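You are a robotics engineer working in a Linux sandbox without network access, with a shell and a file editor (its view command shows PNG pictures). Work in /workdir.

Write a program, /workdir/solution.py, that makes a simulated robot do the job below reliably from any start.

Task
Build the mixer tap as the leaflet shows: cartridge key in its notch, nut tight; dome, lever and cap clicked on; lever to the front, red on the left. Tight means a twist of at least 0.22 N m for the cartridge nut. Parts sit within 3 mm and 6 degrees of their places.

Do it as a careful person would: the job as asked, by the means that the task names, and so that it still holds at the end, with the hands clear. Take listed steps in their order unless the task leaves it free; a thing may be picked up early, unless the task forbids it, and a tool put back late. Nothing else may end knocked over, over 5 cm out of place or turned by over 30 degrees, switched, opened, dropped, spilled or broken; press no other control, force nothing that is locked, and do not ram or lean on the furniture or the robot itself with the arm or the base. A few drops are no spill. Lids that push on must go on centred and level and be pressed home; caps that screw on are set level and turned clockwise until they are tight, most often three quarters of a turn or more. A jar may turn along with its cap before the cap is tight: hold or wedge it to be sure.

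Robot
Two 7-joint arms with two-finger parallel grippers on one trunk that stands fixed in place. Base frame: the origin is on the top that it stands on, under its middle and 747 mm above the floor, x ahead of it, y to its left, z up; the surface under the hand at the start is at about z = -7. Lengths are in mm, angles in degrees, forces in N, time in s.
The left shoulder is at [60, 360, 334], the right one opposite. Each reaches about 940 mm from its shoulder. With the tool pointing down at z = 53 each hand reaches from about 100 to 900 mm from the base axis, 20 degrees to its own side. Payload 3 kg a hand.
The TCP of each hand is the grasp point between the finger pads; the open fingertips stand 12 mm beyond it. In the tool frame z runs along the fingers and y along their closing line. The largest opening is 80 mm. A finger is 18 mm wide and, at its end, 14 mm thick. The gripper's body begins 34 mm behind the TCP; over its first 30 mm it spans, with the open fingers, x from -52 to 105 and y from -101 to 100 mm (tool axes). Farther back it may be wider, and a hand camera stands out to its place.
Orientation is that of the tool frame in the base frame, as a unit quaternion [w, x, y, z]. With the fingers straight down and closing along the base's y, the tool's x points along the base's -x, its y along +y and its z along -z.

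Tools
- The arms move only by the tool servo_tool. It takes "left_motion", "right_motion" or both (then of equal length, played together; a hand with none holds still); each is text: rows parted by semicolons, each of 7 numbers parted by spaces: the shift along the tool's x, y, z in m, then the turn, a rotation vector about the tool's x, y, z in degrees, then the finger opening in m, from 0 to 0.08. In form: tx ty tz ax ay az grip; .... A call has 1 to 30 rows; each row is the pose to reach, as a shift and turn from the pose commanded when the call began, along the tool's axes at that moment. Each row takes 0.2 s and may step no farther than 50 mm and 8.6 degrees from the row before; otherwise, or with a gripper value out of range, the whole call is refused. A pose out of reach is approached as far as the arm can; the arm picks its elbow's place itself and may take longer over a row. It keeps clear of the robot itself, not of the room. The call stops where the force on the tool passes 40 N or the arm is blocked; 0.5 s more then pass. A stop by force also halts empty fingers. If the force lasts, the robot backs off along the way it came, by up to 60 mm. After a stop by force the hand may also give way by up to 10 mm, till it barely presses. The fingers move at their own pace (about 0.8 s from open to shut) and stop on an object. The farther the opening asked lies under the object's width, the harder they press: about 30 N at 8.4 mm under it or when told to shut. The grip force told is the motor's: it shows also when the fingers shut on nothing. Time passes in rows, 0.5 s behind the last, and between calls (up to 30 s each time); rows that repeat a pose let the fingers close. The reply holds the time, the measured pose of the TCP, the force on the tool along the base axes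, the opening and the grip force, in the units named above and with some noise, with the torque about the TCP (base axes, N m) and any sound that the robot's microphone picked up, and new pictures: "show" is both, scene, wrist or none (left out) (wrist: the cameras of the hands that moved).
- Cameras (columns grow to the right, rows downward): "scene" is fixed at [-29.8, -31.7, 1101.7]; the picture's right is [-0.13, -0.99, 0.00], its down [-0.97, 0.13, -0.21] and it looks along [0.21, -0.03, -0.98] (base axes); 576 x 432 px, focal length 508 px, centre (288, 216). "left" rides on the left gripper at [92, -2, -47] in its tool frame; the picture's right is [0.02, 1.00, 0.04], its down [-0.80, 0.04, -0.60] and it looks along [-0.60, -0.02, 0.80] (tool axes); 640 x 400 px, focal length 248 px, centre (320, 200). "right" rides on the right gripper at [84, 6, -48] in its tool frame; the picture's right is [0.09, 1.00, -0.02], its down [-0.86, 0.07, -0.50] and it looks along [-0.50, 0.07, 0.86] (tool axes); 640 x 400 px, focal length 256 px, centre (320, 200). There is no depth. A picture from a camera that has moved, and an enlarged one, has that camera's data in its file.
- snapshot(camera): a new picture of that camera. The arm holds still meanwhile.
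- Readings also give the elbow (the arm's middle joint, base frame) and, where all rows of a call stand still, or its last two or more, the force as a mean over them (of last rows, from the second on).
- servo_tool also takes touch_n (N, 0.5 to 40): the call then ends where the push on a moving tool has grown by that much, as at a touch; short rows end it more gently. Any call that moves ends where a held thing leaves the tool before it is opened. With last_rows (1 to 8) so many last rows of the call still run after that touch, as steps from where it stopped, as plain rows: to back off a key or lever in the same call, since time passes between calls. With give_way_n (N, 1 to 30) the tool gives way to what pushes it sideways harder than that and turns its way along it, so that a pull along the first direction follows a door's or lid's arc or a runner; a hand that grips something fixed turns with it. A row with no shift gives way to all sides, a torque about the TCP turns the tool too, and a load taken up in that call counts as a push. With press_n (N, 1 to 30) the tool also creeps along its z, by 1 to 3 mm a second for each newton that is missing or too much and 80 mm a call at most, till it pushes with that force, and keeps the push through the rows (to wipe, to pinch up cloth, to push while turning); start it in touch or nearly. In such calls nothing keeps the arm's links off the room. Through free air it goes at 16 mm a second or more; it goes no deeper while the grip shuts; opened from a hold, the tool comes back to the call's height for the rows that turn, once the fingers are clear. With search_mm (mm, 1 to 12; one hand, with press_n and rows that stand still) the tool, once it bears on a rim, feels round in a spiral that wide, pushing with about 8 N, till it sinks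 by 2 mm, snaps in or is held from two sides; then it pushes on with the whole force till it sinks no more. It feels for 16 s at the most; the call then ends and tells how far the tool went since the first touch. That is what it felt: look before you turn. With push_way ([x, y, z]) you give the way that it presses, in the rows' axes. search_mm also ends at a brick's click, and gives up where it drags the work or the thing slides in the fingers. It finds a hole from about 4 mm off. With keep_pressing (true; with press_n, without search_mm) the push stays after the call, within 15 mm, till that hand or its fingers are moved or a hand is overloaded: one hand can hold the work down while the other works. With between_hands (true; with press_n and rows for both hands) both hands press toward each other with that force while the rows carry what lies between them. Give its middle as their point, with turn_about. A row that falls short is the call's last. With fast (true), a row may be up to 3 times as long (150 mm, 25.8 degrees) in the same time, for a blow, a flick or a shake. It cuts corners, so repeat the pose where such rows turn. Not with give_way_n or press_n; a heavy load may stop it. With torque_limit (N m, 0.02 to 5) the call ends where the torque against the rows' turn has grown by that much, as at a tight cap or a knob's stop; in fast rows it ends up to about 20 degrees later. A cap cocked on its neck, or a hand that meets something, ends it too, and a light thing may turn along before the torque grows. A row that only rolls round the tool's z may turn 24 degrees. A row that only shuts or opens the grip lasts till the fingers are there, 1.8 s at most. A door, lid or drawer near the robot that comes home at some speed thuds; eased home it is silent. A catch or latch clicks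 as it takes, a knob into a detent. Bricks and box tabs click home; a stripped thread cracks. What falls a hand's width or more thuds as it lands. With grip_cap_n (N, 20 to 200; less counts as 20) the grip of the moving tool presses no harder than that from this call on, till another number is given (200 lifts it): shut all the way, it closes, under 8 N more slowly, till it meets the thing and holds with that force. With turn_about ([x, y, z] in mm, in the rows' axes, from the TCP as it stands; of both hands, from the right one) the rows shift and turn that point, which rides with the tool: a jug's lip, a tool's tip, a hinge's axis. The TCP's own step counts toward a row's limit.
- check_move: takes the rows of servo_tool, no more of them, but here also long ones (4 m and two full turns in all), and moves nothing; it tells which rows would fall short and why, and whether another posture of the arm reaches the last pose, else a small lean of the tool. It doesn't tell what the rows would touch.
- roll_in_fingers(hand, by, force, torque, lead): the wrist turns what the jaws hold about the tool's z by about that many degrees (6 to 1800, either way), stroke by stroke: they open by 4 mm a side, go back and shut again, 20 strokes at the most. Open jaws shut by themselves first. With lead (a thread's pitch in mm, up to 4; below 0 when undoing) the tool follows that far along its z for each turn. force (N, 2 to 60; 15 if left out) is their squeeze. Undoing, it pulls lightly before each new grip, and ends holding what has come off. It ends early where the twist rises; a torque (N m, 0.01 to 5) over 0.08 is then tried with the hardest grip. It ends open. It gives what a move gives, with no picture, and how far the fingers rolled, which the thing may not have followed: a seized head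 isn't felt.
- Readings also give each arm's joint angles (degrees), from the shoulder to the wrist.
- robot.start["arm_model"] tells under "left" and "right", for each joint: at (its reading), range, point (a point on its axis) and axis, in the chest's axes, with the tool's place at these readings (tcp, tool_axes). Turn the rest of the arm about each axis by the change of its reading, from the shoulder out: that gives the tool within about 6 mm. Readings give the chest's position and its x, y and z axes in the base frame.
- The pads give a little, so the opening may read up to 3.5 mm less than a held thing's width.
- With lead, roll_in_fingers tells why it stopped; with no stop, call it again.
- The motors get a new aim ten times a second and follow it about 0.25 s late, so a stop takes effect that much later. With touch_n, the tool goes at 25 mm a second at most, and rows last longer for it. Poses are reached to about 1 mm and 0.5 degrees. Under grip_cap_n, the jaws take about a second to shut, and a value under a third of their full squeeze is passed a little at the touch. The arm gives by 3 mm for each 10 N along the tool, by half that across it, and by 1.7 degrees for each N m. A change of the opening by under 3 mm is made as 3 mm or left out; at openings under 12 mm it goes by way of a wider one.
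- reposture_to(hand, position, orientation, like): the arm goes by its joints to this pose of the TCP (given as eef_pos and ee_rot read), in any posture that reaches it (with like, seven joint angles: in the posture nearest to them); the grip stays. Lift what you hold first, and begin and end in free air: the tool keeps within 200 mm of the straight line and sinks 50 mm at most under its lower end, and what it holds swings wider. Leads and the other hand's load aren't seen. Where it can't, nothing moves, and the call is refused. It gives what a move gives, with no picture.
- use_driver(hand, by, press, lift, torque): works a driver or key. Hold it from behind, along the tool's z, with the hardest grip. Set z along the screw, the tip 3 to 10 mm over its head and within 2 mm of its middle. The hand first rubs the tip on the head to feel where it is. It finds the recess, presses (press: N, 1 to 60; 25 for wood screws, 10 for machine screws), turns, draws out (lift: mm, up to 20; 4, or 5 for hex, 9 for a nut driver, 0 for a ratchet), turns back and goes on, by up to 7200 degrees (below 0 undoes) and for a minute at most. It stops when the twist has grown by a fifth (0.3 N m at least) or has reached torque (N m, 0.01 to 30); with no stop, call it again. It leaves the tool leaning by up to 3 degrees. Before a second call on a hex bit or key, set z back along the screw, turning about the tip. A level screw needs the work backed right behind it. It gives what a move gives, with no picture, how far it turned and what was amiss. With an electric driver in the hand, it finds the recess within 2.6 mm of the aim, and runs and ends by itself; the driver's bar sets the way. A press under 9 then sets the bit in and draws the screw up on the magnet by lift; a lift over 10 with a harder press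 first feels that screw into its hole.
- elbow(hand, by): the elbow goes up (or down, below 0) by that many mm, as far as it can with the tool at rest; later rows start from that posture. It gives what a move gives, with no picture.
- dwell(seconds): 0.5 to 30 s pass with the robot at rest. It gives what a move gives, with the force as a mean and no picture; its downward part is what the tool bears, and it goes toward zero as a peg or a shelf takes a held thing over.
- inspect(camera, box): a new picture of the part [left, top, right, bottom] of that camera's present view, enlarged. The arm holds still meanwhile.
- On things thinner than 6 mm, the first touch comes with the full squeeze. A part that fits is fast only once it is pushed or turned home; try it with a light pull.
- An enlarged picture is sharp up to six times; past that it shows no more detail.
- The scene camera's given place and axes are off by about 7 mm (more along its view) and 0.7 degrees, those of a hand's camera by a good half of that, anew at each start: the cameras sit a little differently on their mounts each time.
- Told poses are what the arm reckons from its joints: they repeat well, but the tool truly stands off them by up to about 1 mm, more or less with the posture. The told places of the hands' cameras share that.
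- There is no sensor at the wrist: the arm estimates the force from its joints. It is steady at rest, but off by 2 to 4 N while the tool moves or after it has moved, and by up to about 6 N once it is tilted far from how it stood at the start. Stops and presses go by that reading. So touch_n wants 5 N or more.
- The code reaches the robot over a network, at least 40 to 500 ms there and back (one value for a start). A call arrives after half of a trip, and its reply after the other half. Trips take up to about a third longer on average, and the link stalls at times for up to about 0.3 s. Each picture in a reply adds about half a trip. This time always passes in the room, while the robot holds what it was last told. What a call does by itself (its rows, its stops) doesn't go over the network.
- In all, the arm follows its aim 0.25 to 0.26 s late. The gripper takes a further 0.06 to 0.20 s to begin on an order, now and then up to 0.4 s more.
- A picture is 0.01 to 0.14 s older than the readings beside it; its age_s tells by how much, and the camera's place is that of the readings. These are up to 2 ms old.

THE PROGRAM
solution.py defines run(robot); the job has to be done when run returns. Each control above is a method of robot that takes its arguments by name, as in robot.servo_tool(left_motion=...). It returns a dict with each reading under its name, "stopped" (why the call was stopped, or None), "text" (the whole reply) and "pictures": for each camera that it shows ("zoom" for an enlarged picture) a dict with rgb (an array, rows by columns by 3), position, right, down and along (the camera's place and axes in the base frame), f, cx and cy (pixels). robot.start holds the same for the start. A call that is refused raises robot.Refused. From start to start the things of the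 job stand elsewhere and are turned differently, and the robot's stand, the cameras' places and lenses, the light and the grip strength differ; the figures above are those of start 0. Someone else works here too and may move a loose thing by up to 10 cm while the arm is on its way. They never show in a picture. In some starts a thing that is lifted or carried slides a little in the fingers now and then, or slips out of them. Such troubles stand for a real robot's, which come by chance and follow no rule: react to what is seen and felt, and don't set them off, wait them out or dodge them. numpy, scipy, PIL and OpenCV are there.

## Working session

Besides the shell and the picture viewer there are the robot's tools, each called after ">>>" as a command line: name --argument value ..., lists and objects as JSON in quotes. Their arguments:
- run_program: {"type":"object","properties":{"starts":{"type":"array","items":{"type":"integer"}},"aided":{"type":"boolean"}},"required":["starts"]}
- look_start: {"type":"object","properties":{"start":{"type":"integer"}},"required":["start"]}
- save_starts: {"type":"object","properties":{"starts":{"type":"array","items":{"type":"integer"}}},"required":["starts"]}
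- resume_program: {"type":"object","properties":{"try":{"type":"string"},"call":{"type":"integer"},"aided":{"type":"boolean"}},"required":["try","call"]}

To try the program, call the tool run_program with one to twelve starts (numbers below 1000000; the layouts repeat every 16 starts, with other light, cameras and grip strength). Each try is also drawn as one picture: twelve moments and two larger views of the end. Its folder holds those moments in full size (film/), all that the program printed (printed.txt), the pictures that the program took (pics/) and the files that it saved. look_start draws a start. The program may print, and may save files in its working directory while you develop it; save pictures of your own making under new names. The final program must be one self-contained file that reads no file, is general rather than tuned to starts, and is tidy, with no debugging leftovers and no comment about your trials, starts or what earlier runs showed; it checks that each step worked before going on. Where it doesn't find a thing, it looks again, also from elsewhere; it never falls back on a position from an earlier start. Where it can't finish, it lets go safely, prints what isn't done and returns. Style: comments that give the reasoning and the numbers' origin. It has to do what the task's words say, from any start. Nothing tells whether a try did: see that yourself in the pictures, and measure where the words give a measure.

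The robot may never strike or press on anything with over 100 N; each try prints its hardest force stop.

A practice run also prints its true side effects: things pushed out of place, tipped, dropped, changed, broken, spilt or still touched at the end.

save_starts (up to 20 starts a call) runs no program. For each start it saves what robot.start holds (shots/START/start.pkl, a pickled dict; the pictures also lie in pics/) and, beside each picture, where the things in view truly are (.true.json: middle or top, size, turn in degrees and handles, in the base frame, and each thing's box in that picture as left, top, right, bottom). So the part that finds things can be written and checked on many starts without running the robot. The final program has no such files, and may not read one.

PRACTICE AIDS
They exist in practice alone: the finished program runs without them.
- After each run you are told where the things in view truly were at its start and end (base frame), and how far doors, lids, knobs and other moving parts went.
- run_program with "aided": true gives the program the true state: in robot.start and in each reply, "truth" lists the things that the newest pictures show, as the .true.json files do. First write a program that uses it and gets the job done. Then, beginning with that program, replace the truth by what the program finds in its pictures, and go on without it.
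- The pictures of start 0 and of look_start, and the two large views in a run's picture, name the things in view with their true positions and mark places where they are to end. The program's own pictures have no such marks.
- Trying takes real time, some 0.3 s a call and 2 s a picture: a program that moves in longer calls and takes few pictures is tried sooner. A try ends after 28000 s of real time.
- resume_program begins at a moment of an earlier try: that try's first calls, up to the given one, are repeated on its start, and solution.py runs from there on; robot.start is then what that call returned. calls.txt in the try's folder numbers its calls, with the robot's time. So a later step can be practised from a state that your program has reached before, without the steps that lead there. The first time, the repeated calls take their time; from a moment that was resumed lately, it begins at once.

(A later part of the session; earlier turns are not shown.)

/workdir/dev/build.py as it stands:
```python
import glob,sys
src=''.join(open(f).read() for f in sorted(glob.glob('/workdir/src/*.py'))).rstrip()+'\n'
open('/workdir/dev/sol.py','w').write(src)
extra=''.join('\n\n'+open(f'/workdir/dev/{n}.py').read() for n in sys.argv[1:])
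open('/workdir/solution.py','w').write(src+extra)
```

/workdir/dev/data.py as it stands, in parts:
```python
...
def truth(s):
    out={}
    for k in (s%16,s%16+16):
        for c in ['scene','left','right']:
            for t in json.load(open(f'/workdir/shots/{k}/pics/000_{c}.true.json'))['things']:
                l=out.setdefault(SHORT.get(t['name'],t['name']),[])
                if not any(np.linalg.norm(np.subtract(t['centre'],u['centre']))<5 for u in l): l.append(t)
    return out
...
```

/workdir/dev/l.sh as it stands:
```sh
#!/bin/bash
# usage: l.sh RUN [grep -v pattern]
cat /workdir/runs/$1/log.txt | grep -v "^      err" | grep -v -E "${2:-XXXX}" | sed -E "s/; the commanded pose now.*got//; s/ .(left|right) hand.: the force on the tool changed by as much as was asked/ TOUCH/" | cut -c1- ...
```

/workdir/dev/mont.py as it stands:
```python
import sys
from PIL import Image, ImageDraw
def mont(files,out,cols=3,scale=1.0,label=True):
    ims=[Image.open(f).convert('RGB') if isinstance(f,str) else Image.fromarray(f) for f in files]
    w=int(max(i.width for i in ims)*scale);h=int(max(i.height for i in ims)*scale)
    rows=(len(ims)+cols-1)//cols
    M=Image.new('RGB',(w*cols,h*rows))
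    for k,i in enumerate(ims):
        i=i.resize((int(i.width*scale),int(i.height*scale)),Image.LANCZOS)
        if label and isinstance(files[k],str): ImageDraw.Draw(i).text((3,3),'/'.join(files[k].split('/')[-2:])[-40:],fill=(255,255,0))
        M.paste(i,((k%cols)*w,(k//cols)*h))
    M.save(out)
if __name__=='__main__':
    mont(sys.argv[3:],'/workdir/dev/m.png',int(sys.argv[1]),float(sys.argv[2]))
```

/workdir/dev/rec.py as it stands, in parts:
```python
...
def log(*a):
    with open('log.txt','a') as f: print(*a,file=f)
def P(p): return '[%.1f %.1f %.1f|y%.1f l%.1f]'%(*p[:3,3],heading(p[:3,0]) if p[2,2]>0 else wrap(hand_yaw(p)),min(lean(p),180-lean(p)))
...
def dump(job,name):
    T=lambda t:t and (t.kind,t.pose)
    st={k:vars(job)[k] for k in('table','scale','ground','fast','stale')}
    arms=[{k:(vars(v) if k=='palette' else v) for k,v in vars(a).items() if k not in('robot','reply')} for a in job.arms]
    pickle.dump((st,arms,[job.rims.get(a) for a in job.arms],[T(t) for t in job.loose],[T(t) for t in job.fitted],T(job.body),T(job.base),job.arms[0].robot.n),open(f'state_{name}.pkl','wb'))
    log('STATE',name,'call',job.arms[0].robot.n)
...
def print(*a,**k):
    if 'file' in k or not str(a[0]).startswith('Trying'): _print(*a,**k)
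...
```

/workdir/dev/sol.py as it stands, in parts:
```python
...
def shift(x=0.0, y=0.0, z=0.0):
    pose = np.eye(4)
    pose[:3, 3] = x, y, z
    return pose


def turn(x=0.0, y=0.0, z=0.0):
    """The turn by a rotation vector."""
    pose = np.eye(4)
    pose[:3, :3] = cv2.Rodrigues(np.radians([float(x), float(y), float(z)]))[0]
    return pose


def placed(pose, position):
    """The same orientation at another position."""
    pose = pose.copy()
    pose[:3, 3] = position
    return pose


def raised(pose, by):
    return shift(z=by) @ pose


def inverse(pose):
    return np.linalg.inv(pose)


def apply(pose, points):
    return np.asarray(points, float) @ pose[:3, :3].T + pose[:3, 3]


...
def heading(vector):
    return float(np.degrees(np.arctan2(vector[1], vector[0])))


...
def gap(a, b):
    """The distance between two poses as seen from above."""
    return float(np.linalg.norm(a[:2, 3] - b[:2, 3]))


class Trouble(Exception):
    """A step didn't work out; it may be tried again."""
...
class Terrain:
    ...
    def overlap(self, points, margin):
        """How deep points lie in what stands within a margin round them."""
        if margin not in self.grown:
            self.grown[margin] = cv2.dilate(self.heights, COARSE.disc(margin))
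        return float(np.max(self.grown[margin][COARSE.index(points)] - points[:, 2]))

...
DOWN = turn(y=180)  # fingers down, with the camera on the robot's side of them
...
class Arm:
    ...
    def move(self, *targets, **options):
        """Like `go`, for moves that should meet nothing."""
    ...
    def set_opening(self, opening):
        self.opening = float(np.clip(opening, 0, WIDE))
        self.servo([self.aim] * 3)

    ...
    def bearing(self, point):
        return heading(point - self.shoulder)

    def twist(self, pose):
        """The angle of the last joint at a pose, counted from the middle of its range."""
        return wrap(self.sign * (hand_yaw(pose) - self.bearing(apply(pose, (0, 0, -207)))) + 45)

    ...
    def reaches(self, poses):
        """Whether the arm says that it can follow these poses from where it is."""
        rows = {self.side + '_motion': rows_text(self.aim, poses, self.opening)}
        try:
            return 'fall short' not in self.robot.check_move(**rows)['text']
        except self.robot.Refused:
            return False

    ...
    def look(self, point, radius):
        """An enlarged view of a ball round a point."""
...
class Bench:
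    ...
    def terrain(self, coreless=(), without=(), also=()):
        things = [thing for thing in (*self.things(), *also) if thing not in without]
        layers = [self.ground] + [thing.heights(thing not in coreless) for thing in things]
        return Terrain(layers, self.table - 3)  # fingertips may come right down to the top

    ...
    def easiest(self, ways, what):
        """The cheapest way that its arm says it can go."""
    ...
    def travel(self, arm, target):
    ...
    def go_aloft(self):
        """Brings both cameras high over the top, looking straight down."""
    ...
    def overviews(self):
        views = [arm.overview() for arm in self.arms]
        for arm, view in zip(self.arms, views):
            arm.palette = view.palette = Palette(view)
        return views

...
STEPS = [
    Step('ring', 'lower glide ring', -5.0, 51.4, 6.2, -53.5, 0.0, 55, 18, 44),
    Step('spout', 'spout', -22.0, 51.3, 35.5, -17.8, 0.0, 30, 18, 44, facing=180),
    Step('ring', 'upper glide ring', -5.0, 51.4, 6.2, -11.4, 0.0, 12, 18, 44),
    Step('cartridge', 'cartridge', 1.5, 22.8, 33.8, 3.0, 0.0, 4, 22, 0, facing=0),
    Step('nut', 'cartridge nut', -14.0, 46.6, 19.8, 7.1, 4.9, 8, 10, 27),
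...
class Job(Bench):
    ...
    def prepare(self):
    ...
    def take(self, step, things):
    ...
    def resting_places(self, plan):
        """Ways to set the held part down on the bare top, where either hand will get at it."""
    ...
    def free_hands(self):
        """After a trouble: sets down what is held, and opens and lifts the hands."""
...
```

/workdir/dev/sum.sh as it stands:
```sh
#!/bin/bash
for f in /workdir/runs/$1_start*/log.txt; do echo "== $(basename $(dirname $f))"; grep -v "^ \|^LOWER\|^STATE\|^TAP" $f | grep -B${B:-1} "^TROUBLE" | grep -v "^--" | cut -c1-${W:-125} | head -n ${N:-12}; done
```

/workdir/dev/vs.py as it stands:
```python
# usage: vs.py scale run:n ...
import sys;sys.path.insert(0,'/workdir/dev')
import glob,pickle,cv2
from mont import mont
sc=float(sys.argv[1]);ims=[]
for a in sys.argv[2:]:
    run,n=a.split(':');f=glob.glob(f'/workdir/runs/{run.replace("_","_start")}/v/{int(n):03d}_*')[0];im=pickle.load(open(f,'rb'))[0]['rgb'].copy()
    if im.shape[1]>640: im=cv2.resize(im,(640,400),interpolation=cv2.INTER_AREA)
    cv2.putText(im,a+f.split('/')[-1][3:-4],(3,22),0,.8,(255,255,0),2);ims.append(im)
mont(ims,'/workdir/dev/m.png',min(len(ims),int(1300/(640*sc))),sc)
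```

>>> run_program --starts '[160,161,162,163,164,165,166,167,168,169,170,171]'

```text
start 160: the program ran to its end; ended at 1210 s after 861 calls; force stops 0; side effects: none; picture: runs/043_start160/film.png
truly, at the start (base frame, mm): glide ring middle [143.0, 162.0, 14.0], turned 75.0 degrees; swivel spout middle [254.0, -89.0, 15.0], turned 94.0 degrees; glide ring middle [133.0, 87.0, 14.0], turned 57.0 degrees; mixer cartridge middle [397.0, -410.0, 23.0], turned 81.0 degrees; heat stop ring middle [122.0, 15.0, 15.0], turned 27.0 degrees; cartridge nut middle [88.0, -243.0, 1.0], turned 18.0 degrees; dome cover middle [400.0, -118.0, 6.0], turned -6.0 degrees; red and blue index cap middle [223.0, -201.0, -1.0], turned 89.0 degrees; leaflet middle [543.0, -262.0, 125.0], turned -90.0 degrees; tap grease carton middle [610.0, 271.0, 12.0], turned -104.0 degrees; pipe clips carton middle [583.0, -650.0, 26.0], turned -92.0 degrees
truly, at the end (base frame, mm): swivel spout middle [233.0, -180.0, 62.0], turned -92.0 degrees; mixer cartridge middle [285.0, -182.0, 84.0], turned -90.0 degrees; heat stop ring middle [283.0, -182.0, 94.0], turned 24.0 degrees; dome cover middle [283.0, -182.0, 87.0], turned -24.0 degrees; mixer lever middle [392.0, -497.0, 6.0], turned 162.0 degrees; red and blue index cap middle [491.0, 200.0, -1.0], turned 135.0 degrees
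Giving up: the lever is not where it was seen
Not done: lever, red and blue cap

start 161: the program ran to its end; ended at 913 s after 508 calls; force stops 0; side effects: none; picture: runs/043_start161/film.png
truly, at the start (base frame, mm): glide ring middle [209.0, 197.0, 17.0], turned 118.0 degrees; swivel spout middle [233.0, -141.0, 19.0], turned 42.0 degrees; glide ring middle [257.0, 148.0, 17.0], turned 146.0 degrees; mixer cartridge middle [477.0, -406.0, 27.0], turned -20.0 degrees; heat stop ring middle [308.0, 96.0, 18.0], turned 13.0 degrees; cartridge nut middle [381.0, -442.0, 5.0], turned -75.0 degrees; dome cover middle [440.0, -151.0, 10.0], turned -160.0 degrees; mixer lever middle [475.0, -337.0, 13.0], turned -122.0 degrees; red and blue index cap middle [291.0, -222.0, 3.0], turned 74.0 degrees; leaflet middle [642.0, -59.0, 129.0], turned -77.0 degrees; tap grease carton middle [553.0, 464.0, 16.0], turned -68.0 degrees
truly, at the end (base frame, mm): glide ring middle [350.0, -121.0, 76.0], turned 86.0 degrees; swivel spout middle [300.0, -130.0, 66.0], turned -79.0 degrees; glide ring middle [351.0, -121.0, 35.0], turned 112.0 degrees; mixer cartridge middle [352.0, -120.0, 90.0], turned -77.0 degrees; heat stop ring middle [350.0, -121.0, 100.0], turned -5.0 degrees; cartridge nut middle [351.0, -121.0, 87.0], turned 85.0 degrees; dome cover middle [351.0, -121.0, 92.0], turned -168.0 degrees; mixer lever middle [320.0, -128.0, 123.0], turned -77.0 degrees; red and blue index cap middle [351.0, -121.0, 134.0], turned -79.0 degrees
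The tap is built.

start 162: the program ran to its end; ended at 973 s after 629 calls; force stops 0; side effects: none; picture: runs/043_start162/film.png
truly, at the start (base frame, mm): glide ring middle [144.0, 197.0, 12.0], turned 117.0 degrees; swivel spout middle [380.0, 101.0, 14.0], turned 28.0 degrees; glide ring middle [168.0, 128.0, 12.0], turned 119.0 degrees; mixer cartridge middle [198.0, -443.0, 22.0], turned 63.0 degrees; heat stop ring middle [190.0, 58.0, 13.0], turned 44.0 degrees; cartridge nut middle [269.0, -197.0, 0.0], turned -160.0 degrees; dome cover middle [443.0, -161.0, 5.0], turned 159.0 degrees; mixer lever middle [387.0, -353.0, 8.0], turned 52.0 degrees; red and blue index cap middle [278.0, -61.0, -2.0], turned 20.0 degrees; leaflet middle [624.0, 17.0, 124.0], turned -83.0 degrees; tap grease carton middle [661.0, 507.0, 11.0], turned -129.0 degrees; tap parts board middle [213.0, 141.0, 7.0], turned -72.0 degrees
truly, at the end (base frame, mm): glide ring middle [335.0, -50.0, 71.0], turned 75.0 degrees; swivel spout middle [283.0, -52.0, 62.0], turned -87.0 degrees; glide ring middle [335.0, -50.0, 30.0], turned 90.0 degrees; mixer cartridge middle [336.0, -49.0, 85.0], turned -87.0 degrees; heat stop ring middle [335.0, -50.0, 95.0], turned 62.0 degrees; cartridge nut middle [335.0, -50.0, 82.0], turned -106.0 degrees; dome cover middle [335.0, -50.0, 87.0], turned 159.0 degrees; mixer lever middle [303.0, -51.0, 118.0], turned -87.0 degrees; red and blue index cap middle [335.0, -49.0, 129.0], turned -89.0 degrees
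The tap is built.

start 163: the program ran to its end; ended at 1036 s after 518 calls; force stops 0; side effects: none; picture: runs/043_start163/film.png
truly, at the start (base frame, mm): glide ring middle [110.0, 145.0, 18.0], turned -100.0 degrees; swivel spout middle [100.0, -92.0, 21.0], turned 95.0 degrees; glide ring middle [120.0, 79.0, 18.0], turned 116.0 degrees; mixer cartridge middle [460.0, -168.0, 30.0], turned -54.0 degrees; heat stop ring middle [129.0, 15.0, 19.0], turned -119.0 degrees; cartridge nut middle [443.0, -284.0, 7.0], turned 60.0 degrees; dome cover middle [108.0, -209.0, 12.0], turned -155.0 degrees; mixer lever middle [299.0, -371.0, 15.0], turned -78.0 degrees; red and blue index cap middle [386.0, -356.0, 5.0], turned -128.0 degrees; leaflet middle [608.0, -85.0, 131.0], turned -81.0 degrees; pipe clips carton middle [677.0, -570.0, 35.0], turned -108.0 degrees
truly, at the end (base frame, mm): glide ring middle [336.0, -150.0, 80.0], turned -147.0 degrees; swivel spout middle [283.0, -157.0, 71.0], turned -82.0 degrees; glide ring middle [336.0, -150.0, 39.0], turned 64.0 degrees; mixer cartridge middle [338.0, -149.0, 95.0], turned -81.0 degrees; heat stop ring middle [336.0, -150.0, 106.0], turned -110.0 degrees; cartridge nut middle [336.0, -150.0, 93.0], turned -146.0 degrees; dome cover middle [336.0, -150.0, 98.0], turned -126.0 degrees; mixer lever middle [304.0, -154.0, 130.0], turned -82.0 degrees; red and blue index cap middle [336.0, -150.0, 141.0], turned -82.0 degrees
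The tap is built.

start 164: the program ran to its end; ended at 878 s after 661 calls; force stops 0; side effects: none; picture: runs/043_start164/film.png
truly, at the start (base frame, mm): glide ring middle [254.0, 324.0, 19.0], turned 95.0 degrees; swivel spout middle [189.0, 147.0, 22.0], turned 10.0 degrees; glide ring middle [264.0, 256.0, 19.0], turned 96.0 degrees; mixer cartridge middle [208.0, -196.0, 30.0], turned 70.0 degrees; heat stop ring middle [275.0, 192.0, 20.0], turned 99.0 degrees; cartridge nut middle [273.0, -11.0, 8.0], turned -143.0 degrees; dome cover middle [382.0, -224.0, 13.0], turned -60.0 degrees; mixer lever middle [323.0, -89.0, 16.0], turned -7.0 degrees; red and blue index cap middle [250.0, 54.0, 6.0], turned -109.0 degrees; leaflet middle [636.0, 32.0, 132.0], turned -68.0 degrees; tap grease carton middle [571.0, 615.0, 20.0], turned -129.0 degrees; tap parts board middle [312.0, 265.0, 15.0], turned -81.0 degrees
truly, at the end (base frame, mm): glide ring middle [361.0, 56.0, 78.0], turned 75.0 degrees; swivel spout middle [311.0, 47.0, 69.0], turned -79.0 degrees; glide ring middle [361.0, 56.0, 38.0], turned 77.0 degrees; mixer cartridge middle [363.0, 56.0, 92.0], turned -81.0 degrees; heat stop ring middle [361.0, 57.0, 102.0], turned 80.0 degrees; cartridge nut middle [361.0, 56.0, 90.0], turned -3.0 degrees; dome cover middle [361.0, 56.0, 95.0], turned -22.0 degrees; mixer lever middle [331.0, 50.0, 125.0], turned -79.0 degrees; red and blue index cap middle [361.0, 56.0, 136.0], turned -79.0 degrees
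The tap is built.

start 165: the program ran to its end; ended at 887 s after 677 calls; force stops 0; side effects: none; picture: runs/043_start165/film.png
truly, at the start (base frame, mm): glide ring middle [249.0, 262.0, 13.0], turned 73.0 degrees; swivel spout middle [369.0, 203.0, 21.0], turned 127.0 degrees; glide ring middle [242.0, 192.0, 13.0], turned 82.0 degrees; mixer cartridge middle [524.0, -239.0, 25.0], turned 79.0 degrees; heat stop ring middle [237.0, 117.0, 14.0], turned 86.0 degrees; cartridge nut middle [216.0, -193.0, 2.0], turned 78.0 degrees; dome cover middle [257.0, -375.0, 7.0], turned 96.0 degrees; mixer lever middle [441.0, -6.0, 10.0], turned -81.0 degrees; red and blue index cap middle [482.0, -129.0, -1.0], turned 64.0 degrees; leaflet middle [617.0, 25.0, 126.0], turned -83.0 degrees; tap grease carton middle [595.0, 450.0, 13.0], turned -90.0 degrees; tap parts board middle [284.0, 186.0, 9.0], turned -94.0 degrees; pipe clips carton middle [731.0, -581.0, 28.0], turned -38.0 degrees
truly, at the end (base frame, mm): glide ring middle [366.0, -103.0, 75.0], turned 37.0 degrees; swivel spout middle [314.0, -111.0, 65.0], turned -81.0 degrees; glide ring middle [367.0, -103.0, 33.0], turned 48.0 degrees; mixer cartridge middle [368.0, -102.0, 89.0], turned -81.0 degrees; heat stop ring middle [366.0, -103.0, 100.0], turned 50.0 degrees; cartridge nut middle [366.0, -103.0, 87.0], turned -152.0 degrees; dome cover middle [366.0, -103.0, 92.0], turned 115.0 degrees; mixer lever middle [335.0, -108.0, 124.0], turned -80.0 degrees; red and blue index cap middle [367.0, -102.0, 135.0], turned -81.0 degrees
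The tap is built.

start 166: the program ran to its end; ended at 1513 s after 971 calls; force stops 0; side effects: none; picture: runs/043_start166/film.png
truly, at the start (base frame, mm): glide ring middle [348.0, 361.0, 20.0], turned 101.0 degrees; swivel spout middle [239.0, 124.0, 20.0], turned 86.0 degrees; glide ring middle [351.0, 294.0, 20.0], turned 92.0 degrees; mixer cartridge middle [197.0, 40.0, 28.0], turned -177.0 degrees; heat stop ring middle [352.0, 228.0, 21.0], turned 40.0 degrees; cartridge nut middle [236.0, 4.0, 6.0], turned -56.0 degrees; dome cover middle [146.0, -37.0, 11.0], turned 85.0 degrees; mixer lever middle [285.0, -236.0, 14.0], turned 18.0 degrees; red and blue index cap middle [268.0, -334.0, 4.0], turned -133.0 degrees; leaflet middle [549.0, -107.0, 130.0], turned -101.0 degrees; tap parts board middle [393.0, 295.0, 15.0], turned -89.0 degrees; tap grease carton middle [735.0, 533.0, 19.0], turned -158.0 degrees
truly, at the end (base frame, mm): glide ring middle [336.0, 16.0, 76.0], turned 83.0 degrees; swivel spout middle [286.0, 22.0, 67.0], turned -96.0 degrees; glide ring middle [337.0, 16.0, 37.0], turned 85.0 degrees; mixer cartridge middle [338.0, 15.0, 91.0], turned -96.0 degrees; heat stop ring middle [336.0, 16.0, 100.0], turned 20.0 degrees; cartridge nut middle [336.0, 16.0, 88.0], turned -68.0 degrees; dome cover middle [336.0, 16.0, 93.0], turned 115.0 degrees; mixer lever middle [305.0, 18.0, 124.0], turned -95.0 degrees; red and blue index cap middle [337.0, 16.0, 135.0], turned -97.0 degrees
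The tap is built.

start 167: the program ran to its end; ended at 919 s after 631 calls; force stops 0; side effects: none; picture: runs/043_start167/film.png
truly, at the start (base frame, mm): glide ring middle [257.0, 355.0, 16.0], turned -76.0 degrees; swivel spout middle [442.0, 228.0, 18.0], turned -23.0 degrees; glide ring middle [273.0, 283.0, 16.0], turned -84.0 degrees; mixer cartridge middle [116.0, 13.0, 26.0], turned -77.0 degrees; heat stop ring middle [292.0, 216.0, 17.0], turned -76.0 degrees; cartridge nut middle [428.0, -11.0, 3.0], turned 63.0 degrees; dome cover middle [369.0, -434.0, 8.0], turned -116.0 degrees; mixer lever middle [187.0, -68.0, 11.0], turned 165.0 degrees; red and blue index cap middle [222.0, -253.0, 1.0], turned -120.0 degrees; leaflet middle [622.0, -27.0, 127.0], turned -89.0 degrees; tap parts board middle [320.0, 296.0, 11.0], turned -76.0 degrees; pipe clips carton middle [702.0, -518.0, 29.0], turned -88.0 degrees
truly, at the end (base frame, mm): glide ring middle [339.0, 26.0, 76.0], turned -109.0 degrees; swivel spout middle [285.0, 26.0, 67.0], turned -90.0 degrees; glide ring middle [339.0, 26.0, 35.0], turned -104.0 degrees; mixer cartridge middle [340.0, 26.0, 91.0], turned -92.0 degrees; heat stop ring middle [339.0, 26.0, 101.0], turned -91.0 degrees; cartridge nut middle [339.0, 26.0, 89.0], turned -115.0 degrees; dome cover middle [339.0, 26.0, 94.0], turned -53.0 degrees; mixer lever middle [306.0, 26.0, 126.0], turned -90.0 degrees; red and blue index cap middle [339.0, 26.0, 137.0], turned -90.0 degrees
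The tap is built.

start 168: the program ran to its end; ended at 879 s after 511 calls; force stops 1, the hardest at 40 N; side effects: none; picture: runs/043_start168/film.png
truly, at the start (base frame, mm): glide ring middle [277.0, 305.0, 11.0], turned -110.0 degrees; swivel spout middle [415.0, 115.0, 13.0], turned 163.0 degrees; glide ring middle [265.0, 234.0, 11.0], turned 87.0 degrees; mixer cartridge middle [351.0, -321.0, 21.0], turned 169.0 degrees; heat stop ring middle [252.0, 166.0, 12.0], turned -78.0 degrees; cartridge nut middle [309.0, -192.0, -1.0], turned 68.0 degrees; dome cover middle [164.0, -43.0, 4.0], turned -72.0 degrees; mixer lever middle [174.0, 42.0, 6.0], turned -83.0 degrees; red and blue index cap middle [365.0, -264.0, -4.0], turned -53.0 degrees; tap grease carton middle [623.0, 437.0, 11.0], turned -86.0 degrees; leaflet middle [602.0, 80.0, 123.0], turned -79.0 degrees; tap parts board middle [313.0, 226.0, 6.0], turned -100.0 degrees
truly, at the end (base frame, mm): glide ring middle [330.0, -40.0, 70.0], turned -133.0 degrees; swivel spout middle [278.0, -46.0, 61.0], turned -83.0 degrees; glide ring middle [331.0, -40.0, 30.0], turned 63.0 degrees; mixer cartridge middle [332.0, -39.0, 85.0], turned -85.0 degrees; heat stop ring middle [330.0, -40.0, 95.0], turned -102.0 degrees; cartridge nut middle [330.0, -40.0, 82.0], turned 142.0 degrees; dome cover middle [330.0, -40.0, 87.0], turned -92.0 degrees; mixer lever middle [299.0, -44.0, 118.0], turned -82.0 degrees; red and blue index cap middle [330.0, -39.0, 130.0], turned -84.0 degrees
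The tap is built.

start 169: the program ran to its end; ended at 890 s after 597 calls; force stops 0; side effects: none; picture: runs/043_start169/film.png
truly, at the start (base frame, mm): glide ring middle [311.0, 337.0, 17.0], turned -74.0 degrees; swivel spout middle [405.0, 185.0, 24.0], turned -34.0 degrees; glide ring middle [311.0, 271.0, 17.0], turned -110.0 degrees; mixer cartridge middle [235.0, 119.0, 28.0], turned 119.0 degrees; heat stop ring middle [311.0, 208.0, 18.0], turned -77.0 degrees; cartridge nut middle [339.0, -212.0, 5.0], turned 29.0 degrees; dome cover middle [150.0, 51.0, 10.0], turned 44.0 degrees; mixer lever middle [255.0, -197.0, 13.0], turned -167.0 degrees; red and blue index cap middle [157.0, -239.0, 3.0], turned 32.0 degrees; leaflet middle [602.0, -3.0, 129.0], turned -97.0 degrees; tap grease carton middle [697.0, 441.0, 15.0], turned -161.0 degrees; tap parts board middle [355.0, 271.0, 12.0], turned -90.0 degrees
truly, at the end (base frame, mm): glide ring middle [323.0, 22.0, 77.0], turned -82.0 degrees; swivel spout middle [271.0, 29.0, 68.0], turned -98.0 degrees; glide ring middle [323.0, 22.0, 36.0], turned -124.0 degrees; mixer cartridge middle [325.0, 22.0, 92.0], turned -100.0 degrees; heat stop ring middle [323.0, 23.0, 102.0], turned -84.0 degrees; cartridge nut middle [323.0, 22.0, 89.0], turned -132.0 degrees; dome cover middle [323.0, 22.0, 94.0], turned 21.0 degrees; mixer lever middle [292.0, 27.0, 125.0], turned -99.0 degrees; red and blue index cap middle [323.0, 22.0, 137.0], turned -96.0 degrees
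The tap is built.

start 170: the program ran to its end; ended at 1351 s after 716 calls; force stops 0; side effects: none; picture: runs/043_start170/film.png
truly, at the start (base frame, mm): glide ring middle [331.0, 437.0, 18.0], turned 73.0 degrees; swivel spout middle [77.0, 145.0, 19.0], turned 45.0 degrees; glide ring middle [308.0, 371.0, 18.0], turned -115.0 degrees; mixer cartridge middle [197.0, 166.0, 28.0], turned -101.0 degrees; heat stop ring middle [285.0, 307.0, 19.0], turned -110.0 degrees; cartridge nut middle [50.0, -201.0, 5.0], turned 20.0 degrees; dome cover middle [283.0, -70.0, 10.0], turned -133.0 degrees; mixer lever middle [209.0, 38.0, 13.0], turned -5.0 degrees; red and blue index cap middle [111.0, -52.0, 3.0], turned -18.0 degrees; leaflet middle [552.0, 122.0, 129.0], turned -112.0 degrees; tap parts board middle [348.0, 357.0, 13.0], turned -110.0 degrees; tap grease carton middle [728.0, 489.0, 15.0], turned -135.0 degrees
truly, at the end (base frame, mm): glide ring middle [295.0, 102.0, 79.0], turned 16.0 degrees; swivel spout middle [243.0, 115.0, 70.0], turned -104.0 degrees; glide ring middle [295.0, 102.0, 37.0], turned -130.0 degrees; mixer cartridge middle [297.0, 102.0, 94.0], turned -105.0 degrees; heat stop ring middle [296.0, 102.0, 105.0], turned -124.0 degrees; cartridge nut middle [295.0, 102.0, 92.0], turned -140.0 degrees; dome cover middle [295.0, 102.0, 97.0], turned -120.0 degrees; mixer lever middle [264.0, 110.0, 129.0], turned -104.0 degrees; red and blue index cap middle [296.0, 102.0, 141.0], turned -105.0 degrees; envelopes carton middle [364.0, -961.0, 52.0], turned -100.0 degrees
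The tap is built.

start 171: the program ran to its end; ended at 1344 s after 907 calls; force stops 0; side effects: none; picture: runs/043_start171/film.png
truly, at the start (base frame, mm): glide ring middle [284.0, 422.0, 15.0], turned -95.0 degrees; swivel spout middle [382.0, 299.0, 25.0], turned 163.0 degrees; glide ring middle [274.0, 352.0, 15.0], turned 83.0 degrees; mixer cartridge middle [264.0, -110.0, 25.0], turned 28.0 degrees; heat stop ring middle [266.0, 283.0, 16.0], turned -97.0 degrees; cartridge nut middle [20.0, -99.0, 3.0], turned 50.0 degrees; dome cover middle [428.0, 69.0, 7.0], turned -72.0 degrees; mixer lever middle [196.0, -216.0, 10.0], turned -43.0 degrees; red and blue index cap middle [212.0, 150.0, 0.0], turned -177.0 degrees; leaflet middle [583.0, 60.0, 126.0], turned -101.0 degrees; tap parts board middle [319.0, 346.0, 10.0], turned -97.0 degrees
truly, at the end (base frame, mm): glide ring middle [307.0, 62.0, 75.0], turned -171.0 degrees; swivel spout middle [255.0, 73.0, 66.0], turned -102.0 degrees; glide ring middle [307.0, 63.0, 34.0], turned 69.0 degrees; mixer cartridge middle [308.0, 62.0, 90.0], turned -101.0 degrees; heat stop ring middle [307.0, 62.0, 100.0], turned -106.0 degrees; dome cover middle [307.0, 62.0, 93.0], turned -63.0 degrees; mixer lever middle [200.0, -58.0, 7.0], turned 145.0 degrees; red and blue index cap middle [409.0, -239.0, 0.0], turned 135.0 degrees
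Giving up: the lever is not where it was seen
Not done: lever, red and blue cap
```

```bash
cd /workdir; N=16 dev/sum.sh 043 | cut -c1-170
```

```text
== 043_start160
PLAN right 121 [236.5 -547.9 11.7|y-62.0 l20.4] rel [0.0 0.0 -7.0|y41.1 l20.0] ASIDE
TROUBLE the right hand was held up (stopped in row 10 (right hand): the held thing left the tool)
LOCATE lever v47 [150.3 -148.6 18.6|y-6.6 l0.0] -> [150.3 -148.6 18.6|y-6.6 l0.0] 0.0 LOST
TROUBLE the lever is not where it was seen
TROUBLE no hand gets at the lever
TROUBLE no hand gets at the lever
LOCATE lever v54 [153.0 -154.6 18.6|y-4.6 l0.0] -> [153.0 -154.6 18.6|y-4.6 l0.0] 0.0 LOST
TROUBLE the lever is not where it was seen
TROUBLE no hand gets at the lever
TROUBLE no hand gets at the lever
LOCATE lever v61 [403.0 -465.3 18.6|y-110.5 l0.0] -> [403.0 -465.3 18.6|y-110.5 l0.0] 0.28 LOST
TROUBLE the lever is not where it was seen
== 043_start161
== 043_start162
== 043_start163
== 043_start164
== 043_start165
== 043_start166
PLAN right 0 [196.2 40.6 44.1|y54.3 l0.0] rel [0.0 0.0 13.4|y141.7 l0.0] 
TROUBLE the right hand was held up (stopped in row 4 (right hand): the held thing left the tool)
REFUSED table 1
TROUBLE the left hand was held up (stopped in row 5 (left hand): the held thing left the tool)
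== 043_start167
PLAN right 47 [114.8 12.2 44.2|y165.5 l30.0] rel [0.0 0.0 15.4|y152.3 l30.0] 
TROUBLE the cartridge is not between the fingers
== 043_start168
== 043_start169
== 043_start170
LOCATE cartridge v27 [370.5 -199.9 31.7|y-44.9 l0.3] -> [370.5 -199.9 31.7|y-44.9 l0.3] 0.04 LOST
TROUBLE the cartridge is not where it was seen
== 043_start171
LOCATE cartridge v26 [266.2 -109.8 29.5|y117.9 l0.0] -> [266.2 -109.8 29.5|y117.9 l0.0] 0.01 LOST
TROUBLE the cartridge is not where it was seen
GAUGE cartridge v31 [ 0.4 -0.3  0.1] l0.3 y0.0 0.86
TROUBLE the left hand was held up (out of reach)
PLAN left 25 [20.1 -100.1 12.1|y123.2 l20.0] rel [0.0 0.0 -0.1|y123.2 l20.0] 
TROUBLE the left hand was held up (stopped in row 3 (left hand): the held thing left the tool)
PLAN left 0 [218.2 -192.8 11.9|y-116.8 l0.9] rel [0.0 0.0 -9.6|y16.5 l0.0] 
TROUBLE the left hand was held up (stopped in row 7 (left hand): the held thing left the tool)
TROUBLE no hand gets at the lever
TROUBLE no hand gets at the lever
TROUBLE no hand gets at the lever
LOCATE lever v58 [221.1 -28.8 27.1|y-112.1 l0.0] -> [221.1 -28.8 27.1|y-112.1 l0.0] 0.22 LOST
TROUBLE the lever is not where it was seen
LOCATE lever v61 [220.2 -28.5 31.1|y-121.6 l0.0] -> [220.2 -28.5 31.1|y-121.6 l0.0] 0.34 LOST
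TROUBLE the lever is not where it was seen
TROUBLE no hand gets at the lever
```

```bash
cd /workdir && W=150 dev/l.sh 043_start160 "^ #|   view|FIND|err" | grep -n -i -B1 -A3 "lever" | head -60
```

```text
73-STATE 7 call 614
74:LOCATE lever v44 [237.6 -546.9 20.8|y-104.6 l0.0] -> [236.5 -548.0 18.7|y-103.2 l0.4] 0.7 True
75-PLAN right 121 [236.5 -547.9 11.7|y-62.0 l20.4] rel [0.0 0.0 -7.0|y41.1 l20.0] ASIDE
76-TROUBLE the right hand was held up (stopped in row 10 (right hand): the held thing left the tool)
77:REFUSED lever 7
78:LOCATE lever v47 [150.3 -148.6 18.6|y-6.6 l0.0] -> [150.3 -148.6 18.6|y-6.6 l0.0] 0.0 LOST
79:TROUBLE the lever is not where it was seen
80:TROUBLE no hand gets at the lever
81:TROUBLE no hand gets at the lever
82:LOCATE lever v54 [153.0 -154.6 18.6|y-4.6 l0.0] -> [153.0 -154.6 18.6|y-4.6 l0.0] 0.0 LOST
83:TROUBLE the lever is not where it was seen
84:TROUBLE no hand gets at the lever
85:TROUBLE no hand gets at the lever
86:LOCATE lever v61 [403.0 -465.3 18.6|y-110.5 l0.0] -> [403.0 -465.3 18.6|y-110.5 l0.0] 0.28 LOST
87:TROUBLE the lever is not where it was seen
```

```bash
cd /workdir && ls runs/043_start160/v | tail -8; ls runs/043_start171/v | tail -8; python3 dev/vs.py 1.0 043_160:61 043_171:61; grep -n -B8 "held thing left" runs/043_start160/log.txt | grep -v err | cut -c1-170 | head -8;  grep -n -B8 "held thing left" runs/043_start171/log.txt | grep -v err | cut -c1-170 | tail -8
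```

```text
054_left_approach.pkl
055_left_overviews.pkl
056_right_overviews.pkl
057_left_overviews.pkl
058_right_overviews.pkl
059_left_overviews.pkl
060_right_overviews.pkl
061_right_approach.pkl
059_left_overviews.pkl
060_right_overviews.pkl
061_right_approach.pkl
062_left_overviews.pkl
063_right_overviews.pkl
064_left_overviews.pkl
065_right_overviews.pkl
066_left_approach.pkl
1043- #633 s r 9 {'touch_n': 8} [236.6,-548.9,12.0] w51.2 F[1,2,1] T[-0.37,0.31,0.3] q[-47,14,1,165,15,21,0] 
1045- #634 s r 3  [236.4,-548.9,12.1] w42.2 F[1,2,1] T[-0.38,0.29,0.28] q[-47,14,1,165,15,21,0] 
1047- #635 s r 6  [236.7,-548.9,32.3] w42.2 F[2,2,-1] T[-0.45,0.29,-0.04] q[-46,9,-1,166,13,25,2] 
1049- #636 check_move r 9   every row is in reach
1050- #637 check_move r 8   every row is in reach
1051: #638 s r 10  [330.4,-440.8,97.7] w27.0 F[2,1,0] T[-0.33,0.18,0.23] q[-30,-5,11,165,17,38,14] stopped in row 10 (right hand): the held thing left the tool; the comma
1053:TROUBLE the right hand was held up (stopped in row 10 (right hand): the held thing left the tool)
722:TROUBLE the left hand was held up (stopped in row 3 (left hand): the held thing left the tool)
--
1140- #698 s l 3  [218.2,-192.4,12.3] w43.8 F[-1,1,2] T[0.02,-0.05,0.05] q[51,40,20,118,-28,26,-24] 
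1142- #699 s l 6  [218.8,-191.8,32.6] w43.8 F[0,2,-1] T[-0.24,-0.08,0.01] q[50,37,22,120,-27,28,-25] 
1144- #700 check_move l 26   every row is in reach
1145- #701 s l 11  [262.2,-118.1,97.4] w43.8 F[0,0,1] T[0.09,0.01,-0.01] q[38,21,27,133,-18,28,-30] 
1147: #702 s l 9  [290.5,-46.8,108.4] w0.0 F[-1,-1,2] T[0.14,-0.01,0.06] q[28,13,30,144,-13,25,-45] heard: thud | stopped in row 7 (left hand): the held thing left the to
1149:TROUBLE the left hand was held up (stopped in row 7 (left hand): the held thing left the tool)
```

View /workdir/dev/m.png

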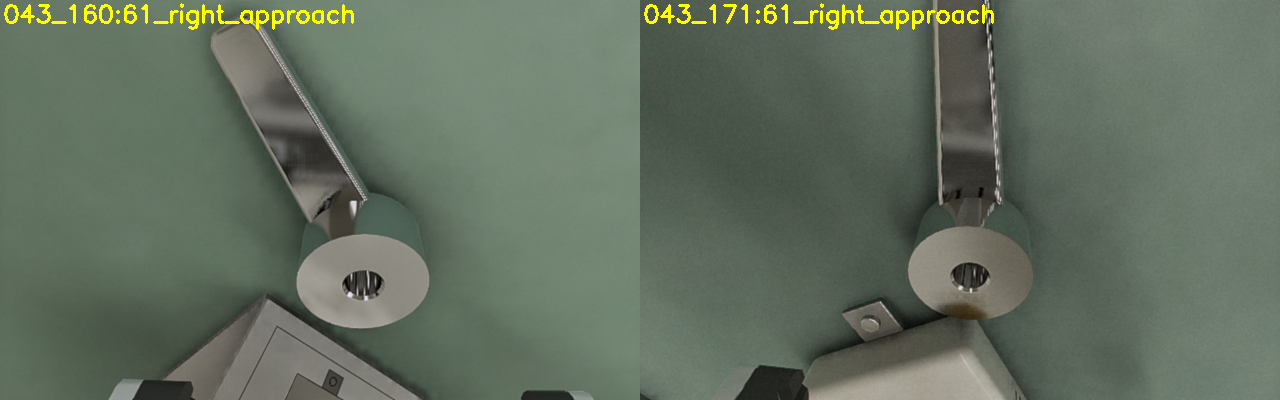

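```bash
cd /workdir
cat > dev/x2.py <<'E'
NAMES=dict(spout='swivel spout',cartridge='mixer cartridge',nut='cartridge nut',dome='dome cover',lever='mixer lever',cap='red and blue index cap')
def run(robot):
    job=Job(robot);job.prepare();dump(job,0);rng=np.random.default_rng(int(abs(job.body.pose[0,3])*10));r=job.arms[0].robot
    for k in (1,7,3,6,4,8):
        st=STEPS[k]
        try:
            job.take(st,[t for t in job.loose if t.kind==st.kind]);p=job.held;arm=p.arm
            ways=list(job.resting_places(p))
            for w in ways:
                part=w.poses[1]@inverse(p.grip)
                w.cost+=.3*max(abs(arm.twist(w.poses[1]))-50,0)+max(part[0,3]-380,0)+.5*max(330-gap(part,shift(*arm.shoulder)),0)
                if k in(1,7): w.cost+=60*abs(np.sin(np.radians(heading(part[:3,0])-arm.bearing(part[:3,3]))))
            over,end=job.easiest(ways,'table').poses
            job.travel(arm,raised(over,100));terr=job.terrain();pts=np.vstack([arm.hand,*arm.load])
            ang=rng.choice([85,125]) if k in(1,7,8) else 80 if k==3 else 130
            axis=turn(z=arm.bearing(end[:3,3]))[:3,0];best=None
            for sg in (1,-1):
                poses=[placed(turn(*axis*a*sg)@end,end[:3,3]) for a in np.linspace(0,ang,10)]
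                poses=[raised(q,max(terr.overlap(apply(q,pts),15)+25,60)) for q in poses]
                if arm.reaches(poses) and (best is None or poses[-1][2,3]<best[-1][2,3]): best=poses
            if best is None: raise Trouble('noswing')
            arm.move(*best);arm.set_opening(80);job.held=None;arm.load=[];log('DROP',st.kind,ang,P(best[-1]),arm.joints)
            arm.move(*[raised(q,40) for q in best[::-1]]);p.thing.pose=end@inverse(p.grip);job.loose.append(p.thing)
        except job.troubles as e: job.free_hands()
    job.go_aloft();dump(job,'o');data=[]
    for i in range(3):
        if i: job.go_aloft()
        views=job.overviews();truth={}
        for cam in('scene','left','right'):
            for t in r.snapshot(camera=cam)['truth']: truth[t['name']]=t
        zooms={k:[a.look(np.array(truth[n]['centre']),75).n for a in job.arms] for k,n in NAMES.items() if n in truth}
        data.append(([v.n for v in views],zooms,{k:truth[n] for k,n in NAMES.items() if n in truth}))
    pickle.dump(data,open('truth.pkl','wb'))
    print({k:t['tilt'] for k,t in data[0][2].items()})
E
python3 dev/build.py rec x2 guard
```

```text
(no output)
```

>>> run_program --starts '[20,23]' --aided true

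```text
start 20: the program ran to its end; ended at 426 s after 323 calls; force stops 0; side effects: tap spout was dropped, not set down; picture: runs/044_start20/film.png
truly, at the start (base frame, mm): glide ring middle [254.0, 324.0, 19.0], turned 95.0 degrees; swivel spout middle [189.0, 147.0, 22.0], turned 10.0 degrees; glide ring middle [264.0, 256.0, 19.0], turned 96.0 degrees; mixer cartridge middle [208.0, -196.0, 30.0], turned 70.0 degrees; heat stop ring middle [275.0, 192.0, 20.0], turned 99.0 degrees; cartridge nut middle [273.0, -11.0, 8.0], turned -143.0 degrees; dome cover middle [382.0, -224.0, 13.0], turned -60.0 degrees; mixer lever middle [323.0, -89.0, 16.0], turned -7.0 degrees; red and blue index cap middle [250.0, 54.0, 6.0], turned -109.0 degrees; leaflet middle [636.0, 32.0, 132.0], turned -68.0 degrees; tap grease carton middle [571.0, 615.0, 20.0], turned -129.0 degrees; tap parts board middle [312.0, 265.0, 15.0], turned -81.0 degrees
truly, at the end (base frame, mm): 
{}

start 23: the program ran to its end; ended at 442 s after 355 calls; force stops 0; side effects: tap handle on the floor; tap cartridge was dropped, not set down; tap nut was dropped, not set down; tap spout was dropped, not set down; tap handle was dropped, not set down; picture: runs/044_start23/film.png
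truly, at the start (base frame, mm): glide ring middle [257.0, 355.0, 16.0], turned -76.0 degrees; swivel spout middle [442.0, 228.0, 18.0], turned -23.0 degrees; glide ring middle [273.0, 284.0, 16.0], turned -84.0 degrees; mixer cartridge middle [116.0, 13.0, 26.0], turned -77.0 degrees; heat stop ring middle [292.0, 216.0, 17.0], turned -76.0 degrees; cartridge nut middle [428.0, -11.0, 3.0], turned 63.0 degrees; dome cover middle [370.0, -434.0, 8.0], turned -116.0 degrees; mixer lever middle [187.0, -68.0, 11.0], turned 165.0 degrees; red and blue index cap middle [222.0, -253.0, 1.0], turned -120.0 degrees; leaflet middle [622.0, -27.0, 127.0], turned -89.0 degrees; tap parts board middle [320.0, 297.0, 11.0], turned -76.0 degrees; tap grease carton middle [707.0, 555.0, 13.0], turned -136.0 degrees
truly, at the end (base frame, mm): 
{}
```

```bash
cd /workdir && for s in 20 23; do grep -E "DROP|TROUBLE|STATE" runs/044_start$s/log.txt | cut -c1-150; grep "fall short" runs/044_start$s/log.txt | cut -c1-260 | head -4; done; ls runs/044_start20/v | tail -6;  ls runs/044_start23/v | tail -6
```

```text
STATE 0 call 91
DROP spout 125 [368.1 -399.7 258.4|y-21.9 l54.4] [  22.5   31.8    1.6  133.9  -51.8  135.9 -101.6]
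DROP lever 125 [369.8 -119.9 230.4|y-138.5 l55.1] [-27.7  44.   33.3 131.   59.5 112.4 -59.6]
TROUBLE the left hand finds no way
TROUBLE the dome is not where it was seen
DROP nut 130 [250.0 -79.7 270.1|y-123.0 l50.2] [ 10.4  31.   10.8 139.2  63.1 130.7 -73.4]
DROP cap 85 [290.6 -40.0 134.6|y129.6 l85.0] [ 86.8  27.9  -4.3 133.8 -60.3  92.3  54.3]
STATE o call 270
 #112 check_move r 10   right hand would fall short: row 10 (row 10: joint 2, 7 at its end (1 is at the shoulder); short by 7.0 mm and 3.0 degrees; another posture of the arm reaches the last pose)
 #168 check_move l 9   left hand would fall short: row 6, 7, 8, 9 (row 6: the arm would meet the other arm; short by 8.0 mm and 3.0 degrees; no clear posture reaches the last pose from here; it does with the tool turned by [-15.0, 0.0, 0.0] degrees about the b
 #169 check_move l 9   left hand would fall short: row 6, 7, 8, 9 (row 6: the arm would meet the other arm; short by 8.0 mm and 3.0 degrees; no clear posture reaches the last pose from here; it does with the tool turned by [-15.0, 0.0, 0.0] degrees about the b
 #170 check_move l 9   left hand would fall short: row 6, 7, 8, 9 (row 6: the arm would meet the other arm; short by 8.0 mm and 3.0 degrees; no clear posture reaches the last pose from here; it does with the tool turned by [-15.0, 0.0, 0.0] degrees about the b
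STATE 0 call 91
DROP spout 125 [368.6 -239.2 259.5|y82.1 l43.3] [  -5.8   37.6   -3.6  133.3   60.4  143.5 -198.2]
DROP lever 125 [290.3 -160.3 232.5|y112.0 l55.0] [ 28.5  53.3  18.2  99.6  80.5 120.1 -49.3]
DROP cartridge 80 [290.4 -319.9 160.9|y138.4 l83.5] [ 12.5  75.6  59.3  91.1  52.4  53.3 -78.6]
TROUBLE the dome is not where it was seen
DROP nut 130 [369.6 -119.9 286.8|y-156.8 l49.9] [-47.   49.1  52.4 136.   58.7 105.9 -79. ]
DROP cap 85 [249.8 -240.5 154.1|y-101.3 l84.8] [ 18.5  61.4  45.6  92.4  40.3  76.2 -42.1]
STATE o call 297
 #157 check_move l 10   left hand would fall short: row 5, 6, 7, 8, 9, 10 (row 5: the arm would meet the other arm; short by 231.0 mm and 13.0 degrees; no clear posture reaches the last pose from here; it does with the tool turned by [10.0, -8.0, -8.0] degrees
 #179 check_move l 22   left hand would fall short: row 21, 22 (row 21: the arm would meet the robot's body; short by 22.0 mm and 0.0 degrees; no clear posture reaches the last pose from here; it does with the tool turned by [3.0, 13.0, -8.0] degrees about the
 #180 check_move l 22   left hand would fall short: row 21, 22 (row 21: the arm would meet the robot's body; short by 22.0 mm and 0.0 degrees; no clear posture reaches the last pose from here; it does with the tool turned by [3.0, 13.0, -8.0] degrees about the
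 #187 check_move l 10   left hand would fall short: row 5, 6, 7, 8, 9, 10 (row 5: the arm would meet the other arm; short by 0.0 mm and 4.0 degrees; no clear posture reaches the last pose from here; it does with the tool turned by [-13.0, -9.0, -25.0] degrees 
022_left_overviews.pkl
023_right_overviews.pkl
024_left_overviews.pkl
025_right_overviews.pkl
026_left_overviews.pkl
027_right_overviews.pkl
022_left_overviews.pkl
023_right_overviews.pkl
024_left_overviews.pkl
025_right_overviews.pkl
026_left_overviews.pkl
027_right_overviews.pkl
```

```bash
cd /workdir && python3 dev/vs.py 1.0 044_20:22 044_20:23 044_23:22 044_23:23
```

```text
(no output)
```

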